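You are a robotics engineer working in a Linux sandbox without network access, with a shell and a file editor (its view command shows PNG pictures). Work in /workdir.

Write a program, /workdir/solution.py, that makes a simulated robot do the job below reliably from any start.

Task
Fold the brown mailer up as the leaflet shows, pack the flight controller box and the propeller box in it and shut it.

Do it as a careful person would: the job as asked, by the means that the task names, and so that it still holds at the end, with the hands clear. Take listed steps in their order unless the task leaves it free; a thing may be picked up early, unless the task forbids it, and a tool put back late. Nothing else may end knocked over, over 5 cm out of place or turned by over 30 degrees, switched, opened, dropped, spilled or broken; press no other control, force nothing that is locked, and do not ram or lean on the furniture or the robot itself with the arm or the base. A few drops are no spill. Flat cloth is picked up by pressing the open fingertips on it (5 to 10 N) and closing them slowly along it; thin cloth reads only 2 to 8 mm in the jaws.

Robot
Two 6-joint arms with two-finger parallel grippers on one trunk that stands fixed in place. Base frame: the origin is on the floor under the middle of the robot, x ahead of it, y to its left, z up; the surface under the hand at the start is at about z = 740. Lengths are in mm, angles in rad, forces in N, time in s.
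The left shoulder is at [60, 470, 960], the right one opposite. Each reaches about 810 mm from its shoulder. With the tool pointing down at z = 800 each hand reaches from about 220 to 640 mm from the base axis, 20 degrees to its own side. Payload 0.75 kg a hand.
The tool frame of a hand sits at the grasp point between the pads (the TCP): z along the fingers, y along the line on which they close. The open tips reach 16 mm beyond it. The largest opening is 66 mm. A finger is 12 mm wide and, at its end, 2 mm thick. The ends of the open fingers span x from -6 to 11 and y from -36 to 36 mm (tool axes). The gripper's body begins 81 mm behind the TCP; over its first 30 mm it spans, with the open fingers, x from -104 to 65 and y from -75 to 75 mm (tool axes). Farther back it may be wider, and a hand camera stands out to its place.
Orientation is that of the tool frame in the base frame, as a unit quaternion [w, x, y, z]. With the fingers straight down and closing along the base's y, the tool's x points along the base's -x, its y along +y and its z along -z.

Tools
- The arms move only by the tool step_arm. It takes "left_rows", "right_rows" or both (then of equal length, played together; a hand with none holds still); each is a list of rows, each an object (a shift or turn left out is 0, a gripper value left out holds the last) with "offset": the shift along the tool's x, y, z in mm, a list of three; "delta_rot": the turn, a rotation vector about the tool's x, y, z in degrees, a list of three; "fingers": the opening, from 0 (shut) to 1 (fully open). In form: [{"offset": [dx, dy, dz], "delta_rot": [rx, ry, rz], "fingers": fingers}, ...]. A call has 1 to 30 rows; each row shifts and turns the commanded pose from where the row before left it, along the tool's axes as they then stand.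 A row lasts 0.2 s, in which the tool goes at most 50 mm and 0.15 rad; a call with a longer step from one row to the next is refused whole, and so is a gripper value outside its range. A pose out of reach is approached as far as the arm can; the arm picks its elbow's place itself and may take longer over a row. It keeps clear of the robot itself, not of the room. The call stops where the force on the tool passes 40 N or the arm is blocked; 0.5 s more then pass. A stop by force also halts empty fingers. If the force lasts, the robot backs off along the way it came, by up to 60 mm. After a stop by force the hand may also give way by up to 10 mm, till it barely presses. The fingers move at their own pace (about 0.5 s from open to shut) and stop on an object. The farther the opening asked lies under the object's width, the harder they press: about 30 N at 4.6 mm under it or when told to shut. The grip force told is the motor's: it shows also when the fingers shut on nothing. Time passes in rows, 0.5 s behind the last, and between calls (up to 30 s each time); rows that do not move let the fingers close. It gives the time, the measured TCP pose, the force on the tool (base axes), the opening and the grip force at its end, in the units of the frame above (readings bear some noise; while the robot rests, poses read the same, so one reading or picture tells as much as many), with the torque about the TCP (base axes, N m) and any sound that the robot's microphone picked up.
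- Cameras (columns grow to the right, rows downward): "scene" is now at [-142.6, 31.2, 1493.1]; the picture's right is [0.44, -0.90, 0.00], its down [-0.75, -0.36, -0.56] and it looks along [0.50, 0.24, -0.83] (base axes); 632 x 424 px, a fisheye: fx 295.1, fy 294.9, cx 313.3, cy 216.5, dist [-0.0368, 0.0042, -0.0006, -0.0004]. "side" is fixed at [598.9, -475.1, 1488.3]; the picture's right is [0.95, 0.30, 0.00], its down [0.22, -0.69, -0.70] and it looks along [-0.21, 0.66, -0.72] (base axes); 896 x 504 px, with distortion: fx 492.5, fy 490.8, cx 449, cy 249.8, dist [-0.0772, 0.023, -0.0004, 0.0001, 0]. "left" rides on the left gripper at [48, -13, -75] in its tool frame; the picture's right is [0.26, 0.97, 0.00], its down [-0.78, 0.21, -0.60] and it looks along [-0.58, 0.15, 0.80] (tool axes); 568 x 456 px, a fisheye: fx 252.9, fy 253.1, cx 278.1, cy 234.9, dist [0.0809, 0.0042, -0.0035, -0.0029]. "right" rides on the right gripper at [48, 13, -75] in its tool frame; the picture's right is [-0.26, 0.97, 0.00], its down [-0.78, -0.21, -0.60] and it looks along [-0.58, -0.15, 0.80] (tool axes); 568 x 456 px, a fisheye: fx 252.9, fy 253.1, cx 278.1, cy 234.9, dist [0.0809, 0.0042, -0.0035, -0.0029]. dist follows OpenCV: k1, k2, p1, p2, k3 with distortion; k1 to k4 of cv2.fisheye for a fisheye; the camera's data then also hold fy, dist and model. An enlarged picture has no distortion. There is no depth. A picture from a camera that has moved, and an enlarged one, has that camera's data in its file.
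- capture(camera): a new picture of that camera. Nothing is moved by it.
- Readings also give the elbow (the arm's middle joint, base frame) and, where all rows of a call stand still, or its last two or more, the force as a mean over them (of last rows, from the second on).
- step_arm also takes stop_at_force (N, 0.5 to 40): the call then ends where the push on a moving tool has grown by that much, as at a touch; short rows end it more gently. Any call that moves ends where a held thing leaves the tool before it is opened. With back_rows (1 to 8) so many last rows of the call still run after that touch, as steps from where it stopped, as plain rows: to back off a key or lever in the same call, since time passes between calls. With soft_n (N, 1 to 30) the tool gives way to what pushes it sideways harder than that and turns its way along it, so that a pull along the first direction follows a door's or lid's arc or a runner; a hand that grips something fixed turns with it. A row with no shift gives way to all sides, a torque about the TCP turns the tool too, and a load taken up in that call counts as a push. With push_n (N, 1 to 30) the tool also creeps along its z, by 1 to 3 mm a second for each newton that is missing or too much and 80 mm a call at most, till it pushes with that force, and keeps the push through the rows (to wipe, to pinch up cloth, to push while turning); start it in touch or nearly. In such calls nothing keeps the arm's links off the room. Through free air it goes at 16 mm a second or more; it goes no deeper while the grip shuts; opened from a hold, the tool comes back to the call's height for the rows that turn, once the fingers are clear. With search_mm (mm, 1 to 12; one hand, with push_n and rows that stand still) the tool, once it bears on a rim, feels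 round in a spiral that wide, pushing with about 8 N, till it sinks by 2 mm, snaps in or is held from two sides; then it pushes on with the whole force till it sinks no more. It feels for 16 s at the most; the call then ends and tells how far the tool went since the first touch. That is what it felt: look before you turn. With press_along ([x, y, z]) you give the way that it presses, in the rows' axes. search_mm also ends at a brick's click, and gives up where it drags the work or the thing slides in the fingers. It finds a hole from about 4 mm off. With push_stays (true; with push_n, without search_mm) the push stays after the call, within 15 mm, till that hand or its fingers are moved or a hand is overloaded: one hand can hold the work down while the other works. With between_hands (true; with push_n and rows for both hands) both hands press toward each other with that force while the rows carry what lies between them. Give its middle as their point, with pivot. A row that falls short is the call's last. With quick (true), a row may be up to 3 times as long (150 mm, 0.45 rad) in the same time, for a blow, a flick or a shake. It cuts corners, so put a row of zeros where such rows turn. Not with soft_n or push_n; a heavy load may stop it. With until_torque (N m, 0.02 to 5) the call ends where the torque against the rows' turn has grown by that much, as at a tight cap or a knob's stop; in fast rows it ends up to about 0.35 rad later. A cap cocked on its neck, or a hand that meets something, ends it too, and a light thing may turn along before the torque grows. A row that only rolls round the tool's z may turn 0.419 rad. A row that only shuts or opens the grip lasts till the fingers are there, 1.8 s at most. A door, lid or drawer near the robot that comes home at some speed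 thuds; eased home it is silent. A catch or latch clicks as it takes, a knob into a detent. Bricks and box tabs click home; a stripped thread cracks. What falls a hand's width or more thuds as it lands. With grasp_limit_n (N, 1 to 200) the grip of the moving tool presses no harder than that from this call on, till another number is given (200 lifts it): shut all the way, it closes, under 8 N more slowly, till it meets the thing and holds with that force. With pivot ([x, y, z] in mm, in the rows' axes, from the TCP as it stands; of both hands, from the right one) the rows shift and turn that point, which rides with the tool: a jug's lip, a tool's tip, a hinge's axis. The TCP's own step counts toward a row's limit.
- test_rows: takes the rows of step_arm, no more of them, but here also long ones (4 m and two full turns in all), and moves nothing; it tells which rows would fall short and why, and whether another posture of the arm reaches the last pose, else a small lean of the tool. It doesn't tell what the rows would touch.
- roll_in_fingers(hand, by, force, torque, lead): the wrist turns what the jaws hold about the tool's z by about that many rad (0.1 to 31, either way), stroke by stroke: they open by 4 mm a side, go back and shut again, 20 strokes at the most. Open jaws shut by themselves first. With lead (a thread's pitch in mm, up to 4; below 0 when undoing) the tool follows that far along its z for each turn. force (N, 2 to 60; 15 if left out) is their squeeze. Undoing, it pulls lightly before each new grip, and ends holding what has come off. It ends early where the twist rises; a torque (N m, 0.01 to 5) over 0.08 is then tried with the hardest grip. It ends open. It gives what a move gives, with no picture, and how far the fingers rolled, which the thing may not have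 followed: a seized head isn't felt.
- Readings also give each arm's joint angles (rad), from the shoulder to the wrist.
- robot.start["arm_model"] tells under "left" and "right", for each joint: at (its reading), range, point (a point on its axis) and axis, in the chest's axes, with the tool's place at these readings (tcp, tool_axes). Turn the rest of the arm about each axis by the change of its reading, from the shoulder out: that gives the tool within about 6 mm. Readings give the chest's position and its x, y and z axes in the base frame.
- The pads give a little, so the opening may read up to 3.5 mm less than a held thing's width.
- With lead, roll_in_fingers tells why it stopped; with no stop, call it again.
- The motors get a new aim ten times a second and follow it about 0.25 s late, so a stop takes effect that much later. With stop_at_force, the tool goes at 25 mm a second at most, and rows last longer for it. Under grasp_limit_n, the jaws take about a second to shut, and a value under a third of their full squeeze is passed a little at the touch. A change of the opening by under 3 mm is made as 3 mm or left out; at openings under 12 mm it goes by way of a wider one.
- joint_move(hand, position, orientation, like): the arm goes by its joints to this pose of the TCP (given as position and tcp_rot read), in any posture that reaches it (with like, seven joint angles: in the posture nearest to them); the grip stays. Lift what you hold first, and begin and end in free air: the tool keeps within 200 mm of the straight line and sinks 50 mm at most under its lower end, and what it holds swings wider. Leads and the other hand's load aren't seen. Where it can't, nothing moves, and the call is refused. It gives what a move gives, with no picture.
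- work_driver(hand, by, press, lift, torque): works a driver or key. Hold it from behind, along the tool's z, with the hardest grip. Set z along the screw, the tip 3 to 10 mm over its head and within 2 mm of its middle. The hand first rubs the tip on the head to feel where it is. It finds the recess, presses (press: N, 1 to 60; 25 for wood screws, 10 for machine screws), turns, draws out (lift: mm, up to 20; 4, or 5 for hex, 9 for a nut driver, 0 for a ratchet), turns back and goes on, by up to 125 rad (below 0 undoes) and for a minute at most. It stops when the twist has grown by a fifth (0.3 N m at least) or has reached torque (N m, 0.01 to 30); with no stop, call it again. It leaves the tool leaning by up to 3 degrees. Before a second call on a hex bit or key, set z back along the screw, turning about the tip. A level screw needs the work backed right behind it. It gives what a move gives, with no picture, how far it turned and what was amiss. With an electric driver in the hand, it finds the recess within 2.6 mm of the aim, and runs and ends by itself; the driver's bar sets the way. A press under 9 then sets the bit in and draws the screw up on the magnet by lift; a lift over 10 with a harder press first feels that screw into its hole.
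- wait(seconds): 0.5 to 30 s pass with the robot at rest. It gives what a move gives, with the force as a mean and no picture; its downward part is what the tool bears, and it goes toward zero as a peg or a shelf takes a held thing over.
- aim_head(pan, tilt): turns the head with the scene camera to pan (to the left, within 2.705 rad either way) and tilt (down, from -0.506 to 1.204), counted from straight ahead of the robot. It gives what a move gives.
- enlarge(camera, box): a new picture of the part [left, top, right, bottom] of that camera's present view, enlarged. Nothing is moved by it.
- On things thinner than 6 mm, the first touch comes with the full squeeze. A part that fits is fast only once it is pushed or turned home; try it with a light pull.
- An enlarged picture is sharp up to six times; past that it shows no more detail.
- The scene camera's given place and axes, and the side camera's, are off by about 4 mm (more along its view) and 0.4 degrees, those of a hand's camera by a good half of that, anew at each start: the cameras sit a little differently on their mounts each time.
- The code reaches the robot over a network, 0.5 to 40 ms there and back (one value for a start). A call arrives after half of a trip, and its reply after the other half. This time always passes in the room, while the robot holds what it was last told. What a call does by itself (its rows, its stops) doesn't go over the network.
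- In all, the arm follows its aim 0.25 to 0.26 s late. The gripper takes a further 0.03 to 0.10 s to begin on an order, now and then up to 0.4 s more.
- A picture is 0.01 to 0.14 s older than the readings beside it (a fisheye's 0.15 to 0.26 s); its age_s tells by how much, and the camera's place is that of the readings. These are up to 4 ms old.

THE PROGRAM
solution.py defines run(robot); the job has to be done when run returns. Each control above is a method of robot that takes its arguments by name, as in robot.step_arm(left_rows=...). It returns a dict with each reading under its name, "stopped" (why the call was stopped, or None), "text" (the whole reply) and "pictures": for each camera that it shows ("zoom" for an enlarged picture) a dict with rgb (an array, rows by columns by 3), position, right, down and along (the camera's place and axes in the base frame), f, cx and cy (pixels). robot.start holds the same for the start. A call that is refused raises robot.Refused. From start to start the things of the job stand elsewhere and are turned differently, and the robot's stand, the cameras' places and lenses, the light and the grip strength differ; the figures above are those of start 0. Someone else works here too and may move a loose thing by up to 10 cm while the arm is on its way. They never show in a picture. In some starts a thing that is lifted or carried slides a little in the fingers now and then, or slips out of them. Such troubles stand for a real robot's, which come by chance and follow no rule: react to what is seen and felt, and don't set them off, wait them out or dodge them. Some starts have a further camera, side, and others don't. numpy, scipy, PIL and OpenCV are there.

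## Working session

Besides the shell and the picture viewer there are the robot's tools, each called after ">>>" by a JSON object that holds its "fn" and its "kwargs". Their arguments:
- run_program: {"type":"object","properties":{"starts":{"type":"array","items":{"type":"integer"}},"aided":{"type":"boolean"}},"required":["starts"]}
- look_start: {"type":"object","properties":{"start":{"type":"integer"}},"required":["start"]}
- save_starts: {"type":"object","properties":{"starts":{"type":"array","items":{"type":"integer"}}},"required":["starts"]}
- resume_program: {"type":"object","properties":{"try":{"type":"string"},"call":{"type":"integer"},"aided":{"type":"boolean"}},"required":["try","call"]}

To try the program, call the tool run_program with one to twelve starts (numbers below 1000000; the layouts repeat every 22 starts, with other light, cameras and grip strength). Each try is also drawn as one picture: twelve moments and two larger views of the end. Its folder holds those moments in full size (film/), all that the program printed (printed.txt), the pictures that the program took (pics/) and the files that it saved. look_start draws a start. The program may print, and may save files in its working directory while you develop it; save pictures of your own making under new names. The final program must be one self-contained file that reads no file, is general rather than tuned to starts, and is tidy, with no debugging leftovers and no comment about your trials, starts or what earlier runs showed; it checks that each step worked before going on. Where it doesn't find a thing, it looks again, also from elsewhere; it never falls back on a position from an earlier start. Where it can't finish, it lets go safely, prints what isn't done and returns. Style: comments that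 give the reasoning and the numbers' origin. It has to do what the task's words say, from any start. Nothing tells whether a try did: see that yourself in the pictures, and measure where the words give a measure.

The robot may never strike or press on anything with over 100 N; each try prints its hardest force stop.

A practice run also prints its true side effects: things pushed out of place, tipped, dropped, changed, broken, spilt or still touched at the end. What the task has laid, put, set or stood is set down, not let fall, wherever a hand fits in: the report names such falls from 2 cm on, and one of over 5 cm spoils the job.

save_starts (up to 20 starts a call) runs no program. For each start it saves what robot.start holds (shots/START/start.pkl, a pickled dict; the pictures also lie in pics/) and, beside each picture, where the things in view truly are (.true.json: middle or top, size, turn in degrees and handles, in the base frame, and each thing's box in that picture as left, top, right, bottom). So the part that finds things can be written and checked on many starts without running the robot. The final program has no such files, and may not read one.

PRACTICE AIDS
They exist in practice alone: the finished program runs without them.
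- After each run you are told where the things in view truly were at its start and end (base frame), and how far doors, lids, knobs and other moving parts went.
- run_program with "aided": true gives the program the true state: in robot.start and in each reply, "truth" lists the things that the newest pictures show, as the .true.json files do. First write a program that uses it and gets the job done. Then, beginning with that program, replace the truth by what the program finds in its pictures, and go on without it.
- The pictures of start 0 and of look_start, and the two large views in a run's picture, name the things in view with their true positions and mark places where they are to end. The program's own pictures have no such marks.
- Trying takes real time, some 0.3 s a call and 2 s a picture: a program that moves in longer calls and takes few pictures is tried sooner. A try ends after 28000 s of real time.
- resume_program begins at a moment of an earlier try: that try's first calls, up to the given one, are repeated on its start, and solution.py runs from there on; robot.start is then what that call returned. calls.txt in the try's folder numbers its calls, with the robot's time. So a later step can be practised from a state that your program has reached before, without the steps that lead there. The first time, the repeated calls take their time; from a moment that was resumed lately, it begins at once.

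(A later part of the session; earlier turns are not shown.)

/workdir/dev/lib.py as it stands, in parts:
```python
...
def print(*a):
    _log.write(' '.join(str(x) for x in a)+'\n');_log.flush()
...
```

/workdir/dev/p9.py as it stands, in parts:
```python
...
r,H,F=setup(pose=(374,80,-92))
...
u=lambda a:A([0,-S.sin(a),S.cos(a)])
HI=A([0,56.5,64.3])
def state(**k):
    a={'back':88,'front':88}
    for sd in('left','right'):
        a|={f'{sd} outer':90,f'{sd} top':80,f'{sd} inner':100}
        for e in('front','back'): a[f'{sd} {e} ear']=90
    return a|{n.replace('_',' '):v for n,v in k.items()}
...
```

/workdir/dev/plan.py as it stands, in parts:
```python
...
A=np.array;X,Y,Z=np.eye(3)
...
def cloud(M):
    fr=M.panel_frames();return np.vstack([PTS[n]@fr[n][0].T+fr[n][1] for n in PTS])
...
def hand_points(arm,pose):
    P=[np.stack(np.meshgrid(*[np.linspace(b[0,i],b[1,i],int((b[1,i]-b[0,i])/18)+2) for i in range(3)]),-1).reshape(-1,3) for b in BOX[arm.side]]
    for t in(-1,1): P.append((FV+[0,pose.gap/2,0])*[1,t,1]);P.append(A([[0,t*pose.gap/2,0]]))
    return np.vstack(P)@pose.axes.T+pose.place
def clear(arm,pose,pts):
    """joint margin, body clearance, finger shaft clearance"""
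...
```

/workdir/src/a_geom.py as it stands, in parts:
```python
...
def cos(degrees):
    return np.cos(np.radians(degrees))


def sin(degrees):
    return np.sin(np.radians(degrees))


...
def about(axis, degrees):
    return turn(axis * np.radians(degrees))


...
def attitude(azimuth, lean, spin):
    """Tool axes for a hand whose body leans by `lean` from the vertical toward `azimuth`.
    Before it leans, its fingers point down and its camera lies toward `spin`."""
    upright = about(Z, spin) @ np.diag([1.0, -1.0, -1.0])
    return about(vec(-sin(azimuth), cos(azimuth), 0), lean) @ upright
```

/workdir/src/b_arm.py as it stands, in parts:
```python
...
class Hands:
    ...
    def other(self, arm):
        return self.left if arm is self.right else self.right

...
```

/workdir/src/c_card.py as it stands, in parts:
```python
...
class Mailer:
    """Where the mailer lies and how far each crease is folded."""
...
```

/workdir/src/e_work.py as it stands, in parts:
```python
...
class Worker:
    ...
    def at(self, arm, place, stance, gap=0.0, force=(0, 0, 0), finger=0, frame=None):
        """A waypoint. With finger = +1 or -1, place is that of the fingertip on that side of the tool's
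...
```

View /workdir/view/a.png

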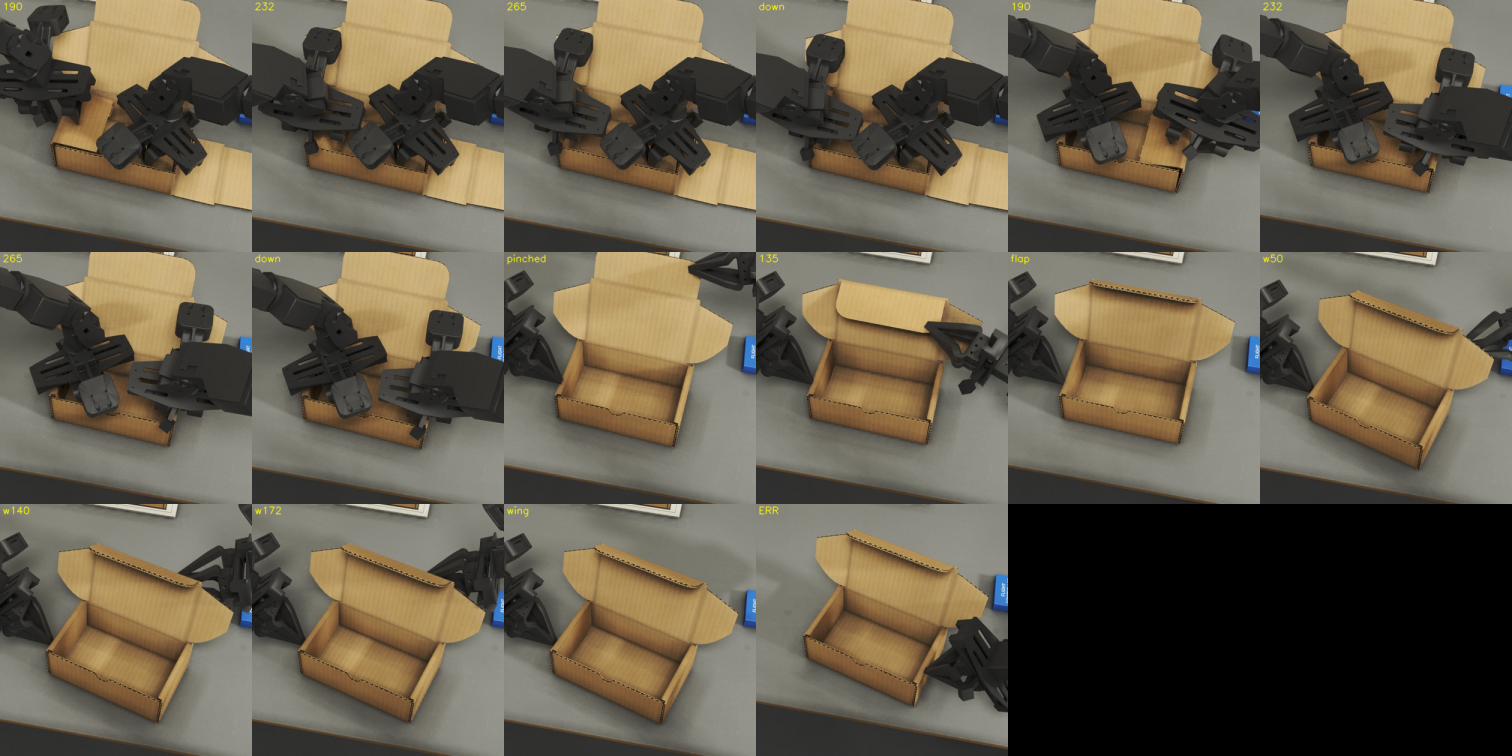

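```bash
cd /workdir/dev; cat > p13.py <<'E'
from p9 import *
def flap_pose(arm,lid,flap):
    along=u(lid+flap);z,y=-S.cos(20)*X-S.sin(20)*along,-u(lid+flap+90)
    return F.at(arm,HI+109.6*u(lid)+42*along+55*X,A([np.cross(y,z),y,z]).T,3)
def wing_pose(arm,lid,angle,r=34):
    ah=u(lid+90);p=HI+60*u(lid)+82.3*X+r*(S.cos(angle)*X+S.sin(angle)*ah)
    return F.at(arm,p,S.about(X,lid)@S.attitude(np.interp(angle,(20,110),(25,0)),68,0),max(30,r*S.sin(angle)+10),finger=1)
clouds={}
for arm in(L,R):
    o=H.other(arm);c=[hand_points(o,wing_pose(o,-10,a)) for a in(90,130,170)]
    if arm is L: c+=[hand_points(o,flap_pose(o,-17,f)) for f in(70,100,135)]
    for lid,flap,w in((-15,70,0),(-15,105,0),(-15,135,0),(3,67,0),(3,67,100),(-15,67,100)):
        if arm is R and flap>70: continue
        c.append(cloud(S.Mailer(374,80,-92,state(lid=lid,flap=flap,left_wing=w if arm is R else 18,right_wing=w))))
    clouds[arm]=np.vstack(c)
rng=np.random.default_rng(0)
def ev(x,v=False):
    s=99
    for arm in(L,R):
      for dz in (0,45,85) if v else (0,):
        jm,b,f,q=clear(arm,F.at(arm,(x[3],x[4],3+dz),tuple(x[:3]),0),clouds[arm][clouds[arm][:,2]>750]);s=min(s,jm*60,b,2*f)
        if v: print('    ',arm.name,dz,f'jm{jm:.2f} b{b:.0f} f{f:.0f}',np.round(q,1))
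    return s
pop=[np.r_[rng.uniform([-180,0,-180,0,-25],[180,30,180,45,5])] for _ in range(500)]
pop=sorted(pop,key=lambda x:-ev(x))[:6]
for x in pop:
    s=ev(x)
    for i in range(200):
        y=x+rng.normal(size=5)*[10,3,8,4,3]*(rng.random(5)<.5);y[3]=np.clip(y[3],0,45);e=ev(y)
        if e>s:s,x=e,y
    print(round(s,1),np.round(x));ev(x,True)
E
timeout 550 python3 p13.py
```

```text
11.5 [-66.  11.   1.  18. -13.]
     left 0 jm0.51 b11 f6 [ 0.9  0.6  1.7 -0.2  0.6 -0.6]
     left 45 jm0.61 b-3 f27 [ 0.9  0.5  1.7 -0.1  0.7 -0.6]
     left 85 jm0.72 b-12 f9 [ 0.9  0.5  1.7 -0.1  0.8 -0.6]
     right 0 jm0.35 b11 f6 [ 1.1  1.1  0.8 -0.1  1.1 -0.4]
     right 45 jm0.48 b5 f24 [ 1.1  1.   0.8 -0.1  1.2 -0.4]
     right 85 jm0.43 b-12 f9 [ 1.1  1.   0.7 -0.1  1.3 -0.4]
16.0 [-84.  14.  92.  26.  -1.]
     left 0 jm0.52 b16 f9 [ 0.9  0.6  1.7 -0.3  0.6 -2. ]
     left 45 jm0.62 b-1 f32 [ 0.9  0.5  1.7 -0.3  0.7 -2.1]
     left 85 jm0.72 b-6 f20 [ 0.9  0.5  1.7 -0.2  0.8 -2.1]
     right 0 jm0.31 b16 f9 [ 1.1  1.1  0.8 -0.2  1.2 -1.9]
     right 45 jm0.46 b10 f17 [ 1.1  1.   0.8 -0.2  1.2 -2. ]
     right 85 jm0.41 b-6 f19 [ 1.1  1.   0.7 -0.2  1.3 -2. ]
8.9 [-66.  15.  13.  14.  -5.]
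     left 0 jm0.44 b9 f5 [ 0.9  0.6  1.7 -0.2  0.6 -0.7]
     left 45 jm0.54 b-6 f26 [ 0.9  0.5  1.7 -0.2  0.7 -0.8]
     left 85 jm0.64 b-12 f9 [ 0.9  0.5  1.7 -0.2  0.8 -0.8]
     right 0 jm0.39 b10 f5 [ 1.1  1.1  0.8 -0.2  1.1 -0.6]
     right 45 jm0.51 b3 f26 [ 1.1  1.   0.8 -0.2  1.1 -0.6]
     right 85 jm0.47 b-12 f9 [ 1.1  1.   0.8 -0.2  1.2 -0.6]
11.3 [ -55.   13. -180.    0.  -11.]
     left 0 jm0.45 b11 f7 [ 0.9  0.7  1.7 -0.1  0.6  2.6]
     left 45 jm0.47 b-3 f26 [ 0.9  0.6  1.7 -0.1  0.7  2.5]
     left 85 jm0.49 b-12 f9 [ 0.9  0.5  1.6 -0.1  0.8  2.5]
     right 0 jm0.23 b11 f7 [ 1.1  1.1  0.7 -0.1  1.1  2.8]
     right 45 jm0.27 b5 f26 [ 1.1  1.1  0.7 -0.1  1.2  2.7]
     right 85 jm0.29 b-12 f9 [ 1.1  1.   0.6 -0.1  1.3  2.7]
11.2 [-61.  12.   2.  24. -12.]
     left 0 jm0.47 b11 f7 [ 0.9  0.6  1.7 -0.1  0.6 -0.6]
     left 45 jm0.58 b-3 f28 [ 0.9  0.5  1.7 -0.1  0.7 -0.7]
     left 85 jm0.68 b-12 f8 [ 0.9  0.4  1.7 -0.1  0.8 -0.7]
     right 0 jm0.49 b11 f7 [ 1.1  1.   0.9 -0.1  1.1 -0.4]
     right 45 jm0.57 b5 f18 [ 1.1  1.   0.9 -0.1  1.1 -0.4]
     right 85 jm0.53 b-12 f8 [ 1.1  0.9  0.8 -0.1  1.2 -0.5]
10.2 [-76.  11. 175.  16. -10.]
     left 0 jm0.32 b11 f5 [ 0.9  0.7  1.7 -0.2  0.7  2.7]
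     left 45 jm0.34 b-2 f26 [ 0.9  0.6  1.7 -0.2  0.8  2.7]
     left 85 jm0.37 b-12 f10 [ 0.9  0.5  1.6 -0.2  0.9  2.7]
     right 0 jm0.17 b10 f5 [ 1.1  1.1  0.7 -0.2  1.2  2.9]
     right 45 jm0.18 b4 f18 [ 1.1  1.1  0.7 -0.2  1.3  2.8]
     right 85 jm0.20 b-12 f10 [ 1.1  1.   0.6 -0.2  1.4  2.8]
```

```bash
cd /workdir; ls; ls src dev bak; wc -l src/*.py; cat src/a_geom.py src/b_arm.py
```

```text
__pycache__
bak
dev
pics
runs
shots
solution.py
src
start0
view
bak:
src_0055
src_0150
src_2345

dev:
b.sh
cal.pkl
cam.py
dry.py
e1.py
e2.py
e3.py
e4.py
flat.py
geo0.py
grip.py
h.py
id1.py
id2.py
id3.py
id4.py
id5.py
id6.py
id7.py
l.sh
lay.py
lib.py
lib2.py
mk.sh
mont.py
p1.py
p10.py
p11.py
p12.py
p13.py
p2.py
p3.py
p4.py
p5.py
p6.py
p7.py
p8.py
p9.py
plan.py
prim.py
r.sh
sim.py
t0.py
t1.py
t2.py
t3.py
t4.py
t5.py
t6.py
ts.py
v.sh
v1.py
v2.py
vt.py

src:
a_geom.py
b_arm.py
c_card.py
d_eyes.py
e_work.py
f_fold.py
g_lid.py
   70 src/a_geom.py
  211 src/b_arm.py
   95 src/c_card.py
  321 src/d_eyes.py
  123 src/e_work.py
  223 src/f_fold.py
  130 src/g_lid.py
 1173 total
import re

import numpy as np
import cv2
from scipy.ndimage import gaussian_filter, map_coordinates
from scipy.spatial.transform import Rotation

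# ---------------------------------------------------------------------------------------------
# Small geometry helpers. Lengths are in mm; angles that describe the card or a hand's attitude
# are in degrees, joint angles in rad.
# ---------------------------------------------------------------------------------------------
X, Y, Z = np.eye(3)
TABLE = 740.0


class Trouble(Exception):
    """A step did not work and cannot be put right."""


class Snag(Trouble):
    """A step did not work this time. The hands draw back, and it is tried again."""


def vec(*numbers):
    return np.array(numbers, float)


def unit(v):
    return v / np.linalg.norm(v)


def cos(degrees):
    return np.cos(np.radians(degrees))


def sin(degrees):
    return np.sin(np.radians(degrees))


def wrap(degrees):
    return (degrees + 180) % 360 - 180


def blend(at, table):
    """Linear interpolation in a table that maps numbers to tuples."""
    return tuple(np.interp(at, list(table), column) for column in zip(*table.values()))


def turn(rotvec):
    """Rotation matrix of a rotation vector in rad (Rodrigues)."""
    x, y, z = rotvec
    a = np.sqrt(x * x + y * y + z * z) + 1e-12
    k = np.array([[0, -z, y], [z, 0, -x], [-y, x, 0]]) / a
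    return np.eye(3) + np.sin(a) * k + (1 - np.cos(a)) * k @ k


def about(axis, degrees):
    return turn(axis * np.radians(degrees))


def rotvec_of(matrix):
    return Rotation.from_matrix(matrix).as_rotvec()


def attitude(azimuth, lean, spin):
    """Tool axes for a hand whose body leans by `lean` from the vertical toward `azimuth`.
    Before it leans, its fingers point down and its camera lies toward `spin`."""
    upright = about(Z, spin) @ np.diag([1.0, -1.0, -1.0])
    return about(vec(-sin(azimuth), cos(azimuth), 0), lean) @ upright


# ---------------------------------------------------------------------------------------------
# The arms. All poses are those of the point midway between the fingertips.
# ---------------------------------------------------------------------------------------------
TIP = 16.0                                  # fingertips beyond the TCP
OPEN = 66.0                                 # largest opening
UPPER_ARM, FOREARM, HAND = vec(60, 0, 300), 300.0, 200.0 + TIP   # from robot.start["arm_model"]
# Joints: waist, shoulder, elbow, forearm roll, wrist pitch, wrist spin. The elbow and the wrist
# pitch are kept bent one way, which makes the inverse kinematics unique.
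JOINT_RANGE = np.array([[-3.0, 3.0], [-1.8, 1.205], [0.3, 3.08], [-3.0, 3.0], [0.12, 2.17], [-3.02, 3.02]])
# The joints are springs with friction, and they sag. These figures (N m/rad; mrad; mrad per N m
# of gravity torque) come from comparing commanded with read joint angles.
STIFFNESS = vec(58, 330, 180, 40, 110, 10)
DRAG, DRAG_UNDER_LOAD = vec(4.5, 0.3, 5.4, 2, 1.7, 3.8), vec(0, 1.4, 0.5, 0, 0, 0)
SAG = vec(0, 1.6, 1.7, 0, 5.8, 0)


class Pose:
    """A waypoint: fingertip place, tool axes, opening (None keeps it) and the force to exert."""

    def __init__(self, place, axes, gap=None, force=(0, 0, 0)):
        self.place, self.axes, self.gap = np.array(place, float), axes, gap
        self.force = np.array(force, float)


class Arm:
    """Kinematics of one arm, its calibration, and what it has last been told."""

    def __init__(self, name, reading):
        self.name, self.side = name, (1 if name == "right" else -1)
        self.shoulder = vec(60, -470 * self.side, 960)
        self.zero = np.zeros(6)             # true joint angles less the read ones
        self.restart(reading)

    def chain(self, q):
        """Fingertip place, tool axes, Jacobian and gravity torques at the joint angles q."""
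        waist = turn(Z * self.side * q[0])
        upper = waist @ turn(Y * q[1])
        elbow = self.shoulder + upper @ UPPER_ARM
        fore = upper @ turn(Y * q[2]) @ turn(Z * self.side * q[3])
        wrist = elbow + FOREARM * fore[:, 2]
        axes = fore @ turn(Y * q[4]) @ turn(Z * self.side * q[5])
        tip = wrist + HAND * axes[:, 2]
        spins = np.array([self.side * Z, waist[:, 1], waist[:, 1],
                          self.side * fore[:, 2], fore[:, 1], self.side * axes[:, 2]])
        pivots = np.array([self.shoulder, self.shoulder, elbow, wrist, wrist, wrist])
        jacobian = np.hstack([np.cross(spins, tip - pivots), spins]).T
        lifts = np.cross(spins, Z)
        torque = np.zeros(6)
        for joints, place, weight in ((2, elbow, 4), (3, wrist, 8), (6, wrist + 100 * axes[:, 2], 9)):
            torque[:joints] += weight * np.sum(lifts * (place - pivots), axis=1)[:joints] / 1000
        return tip, axes, jacobian, torque

    def solve(self, place, axes):
        """Joint angles that give this pose, or None if it is too far off."""
        d = place - HAND * axes[:, 2] - self.shoulder
        upper, crook = np.linalg.norm(UPPER_ARM), np.arctan2(UPPER_ARM[0], UPPER_ARM[2])
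        c = (d @ d - upper ** 2 - FOREARM ** 2) / (2 * upper * FOREARM)
        if abs(c) > 1:
            return None
        bend, waist = np.arccos(c), np.arctan2(d[1], d[0])
        shoulder = (np.arctan2(np.hypot(d[0], d[1]), d[2]) - crook
                    - np.arctan2(FOREARM * np.sin(bend), upper + FOREARM * c))
        m = (turn(Z * waist) @ turn(Y * (shoulder + bend + crook))).T @ axes
        return vec(self.side * waist, shoulder, bend + crook, self.side * np.arctan2(m[1, 2], m[0, 2]),
                   np.arccos(np.clip(m[2, 2], -1, 1)), self.side * np.arctan2(m[2, 1], -m[2, 0]))

    def joints_for(self, place, axes, margin=0.0):
        """Joint readings that put the hand truly at this pose, or None if it is out of reach."""
        q = self.solve(place, axes)
        if q is None:
            return None
        q = q - self.zero
        inside = np.all(q > JOINT_RANGE[:, 0] + margin) and np.all(q < JOINT_RANGE[:, 1] - margin)
        return q if inside else None

    def read_pose(self, reading):
        w, x, y, z = reading[self.name + "_tcp_rot"]
        axes = Rotation.from_quat([x, y, z, w]).as_matrix()
        return np.array(reading[self.name + "_position"]) + TIP * axes[:, 2], axes

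    def read_joints(self, reading):
        """The joint angles, refined by the pose reading, which is given with more digits."""
        q = np.delete(reading[self.name + "_joint angles"], 2)
        place, axes = self.read_pose(reading)
        tip, tool, jacobian, _ = self.chain(q)
        miss = np.r_[place - tip, 200 * rotvec_of(axes @ tool.T)]
        jacobian = jacobian * vec(1, 1, 1, 200, 200, 200)[:, None]
        return q + np.linalg.solve(jacobian.T @ jacobian + 400 * np.eye(6), jacobian.T @ miss)

    def true_pose(self, q):
        return self.chain(q + self.zero)[:2]

    def restart(self, reading):
        """Take the hand's present pose as the one that it was told to go to."""
        self.q, self.play, self.force = self.read_joints(reading), np.zeros(6), np.zeros(3)
        self.command = self.read_pose(reading)

    def aim(self):
        """The pose to command so that the soft joints come to rest at self.q and push with self.force."""
        _, _, jacobian, torque = self.chain(self.q)
        lead = (DRAG + DRAG_UNDER_LOAD * np.abs(torque)) * self.play - SAG * torque
        lead = lead + jacobian[:3].T @ self.force / STIFFNESS
        return self.chain(self.q + lead / 1000)[:2]

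    def row_to(self, q, force, gap):
        """The row of step_arm that takes the hand on to the joint angles q."""
        # A joint's friction turns round as soon as it is driven 2 mrad the other way.
        drive = q - self.q + self.chain(q)[2][:3].T @ (force - self.force) / STIFFNESS / 1000
        self.q, self.force, self.play = q, force, np.clip(self.play + drive / 0.002, -1, 1)
        (from_place, from_axes), (place, axes) = self.command, self.aim()
        self.command = place, axes
        shift = place - TIP * axes[:, 2] - from_place + TIP * from_axes[:, 2]
        row = {"offset": (from_axes.T @ shift).tolist(),
               "delta_rot": np.degrees(rotvec_of(from_axes.T @ axes)).tolist()}
        if gap is not None:
            row["fingers"] = float(np.clip(gap / OPEN, 0, 1))
        return row

    def trim(self, reading):
        """In free air, what the hand is off its aim is an error in our record of the command."""
        place, axes = self.read_pose(reading)
        want_place, want_axes = self.chain(self.q)[:2]
        slip = axes @ want_axes.T
        self.command = place + slip @ (self.command[0] - want_place), slip @ self.command[1]
        self.q = self.read_joints(reading)

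    def way_to(self, pose, shares):
        """Joint angles along a straight line to the pose. In a large turn the tool's attitude follows
        the joints, so that none of them is wound past its stop."""
        start, start_axes = self.true_pose(self.q)
        end = self.joints_for(pose.place, pose.axes)
        swing = rotvec_of(pose.axes @ start_axes.T)
        way = []
        for share in shares if end is not None else ():
            between = self.q + share * (end - self.q)
            by_joints = np.abs(end - self.q)[3:].max() > 0.8
            axes = self.true_pose(between)[1] if by_joints else turn(share * swing) @ start_axes
            q = self.joints_for(start + share * (pose.place - start), axes)
            way.append(q if q is not None else between)
        if not way:
            raise Trouble(f"the {self.name} hand cannot reach {np.round(pose.place)}")
        return way


class Hands:
    """Moves both arms along waypoints that are given in the base frame."""

    def __init__(self, robot):
        self.robot, self.reading, self.clicks = robot, robot.start, 0
        self.left, self.right = Arm("left", robot.start), Arm("right", robot.start)

    def other(self, arm):
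        return self.left if arm is self.right else self.right

    def where(self, arm):
        """The true pose of the hand, from the last reading."""
        return arm.true_pose(arm.read_joints(self.reading))

    def gap(self, arm):
        return self.reading[arm.name + "_finger_gap"]

    def wait(self, seconds):
        self.reading = self.robot.wait(seconds=seconds)

    def move(self, paths, step=32.0, trim=(), again=3, **options):
        """paths maps arms to lists of waypoints, which the arms pass in step with each other; step is
        the travel per row (0.2 s). The arms in trim end in free air."""
        rows, heading_for = {arm: [] for arm in paths}, []
        for k in range(max(map(len, paths.values()))):
            goals = {arm: path[min(k, len(path) - 1)] for arm, path in paths.items()}
            count = max(self.rows_needed(arm, goal, step) for arm, goal in goals.items())
            shares = np.arange(1, count + 1) / count
            heading_for += [k] * count
            for arm, goal in goals.items():
                before = arm.force
                for share, q in zip(shares, arm.way_to(goal, shares)):
                    rows[arm].append(arm.row_to(q, before + share * (goal.force - before), goal.gap))
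        for first in range(0, len(heading_for), 30):    # a call takes 30 rows
            part = {arm.name + "_rows": rows[arm][first:first + 30] for arm in rows}
            self.reading = self.robot.step_arm(**part, **options)
            self.clicks += sum(line.count("click") for line in re.findall(r"heard:.*", self.reading["text"]))
            why = self.reading["stopped"]
            if why:
                # After a stop, both arms are told to stay where they are, so a holding hand goes slack.
                holding = {arm: [Pose(*arm.true_pose(arm.q), force=arm.force)]
                           for arm in (self.left, self.right) if arm not in paths and arm.force.any()}
                self.left.restart(self.reading)
                self.right.restart(self.reading)
                if "left the tool" not in why or not again:
                    raise Snag(why)
                # Card that merely passes between the fingers is taken for a thing that was let slip.
                if holding:
                    self.move(holding)
                k = heading_for[min(first + int(re.search(r"row (\d+)", why)[1]), len(heading_for)) - 1]
                rest = {arm: path[min(k, len(path) - 1):] for arm, path in paths.items()}
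                return self.move(rest, step, trim, again - 1, **options)
        for arm in trim:
            arm.trim(self.reading)

    @staticmethod
    def rows_needed(arm, goal, step):
        """Rows of at most `step` mm, 0.11 rad and 5 N leave room for the lead within a row's limits.
        No joint turns more than 0.2 rad in a row, so that the robot keeps the posture that we reckon with."""
        way = [arm.q] + arm.way_to(goal, np.arange(1, 9) / 8)
        poses = [arm.chain(q)[:2] for q in way]
        need = max(np.linalg.norm(goal.force - arm.force) / 5, 8 * np.abs(np.diff(way, axis=0)).max() / 0.2)
        for (p0, r0), (p1, r1) in zip(poses, poses[1:]):
            need = max(need, 8 * np.linalg.norm(p1 - p0) / step, 8 * np.linalg.norm(rotvec_of(r1 @ r0.T)) / 0.11)
        return max(1, int(np.ceil(need - 0.05)))
```

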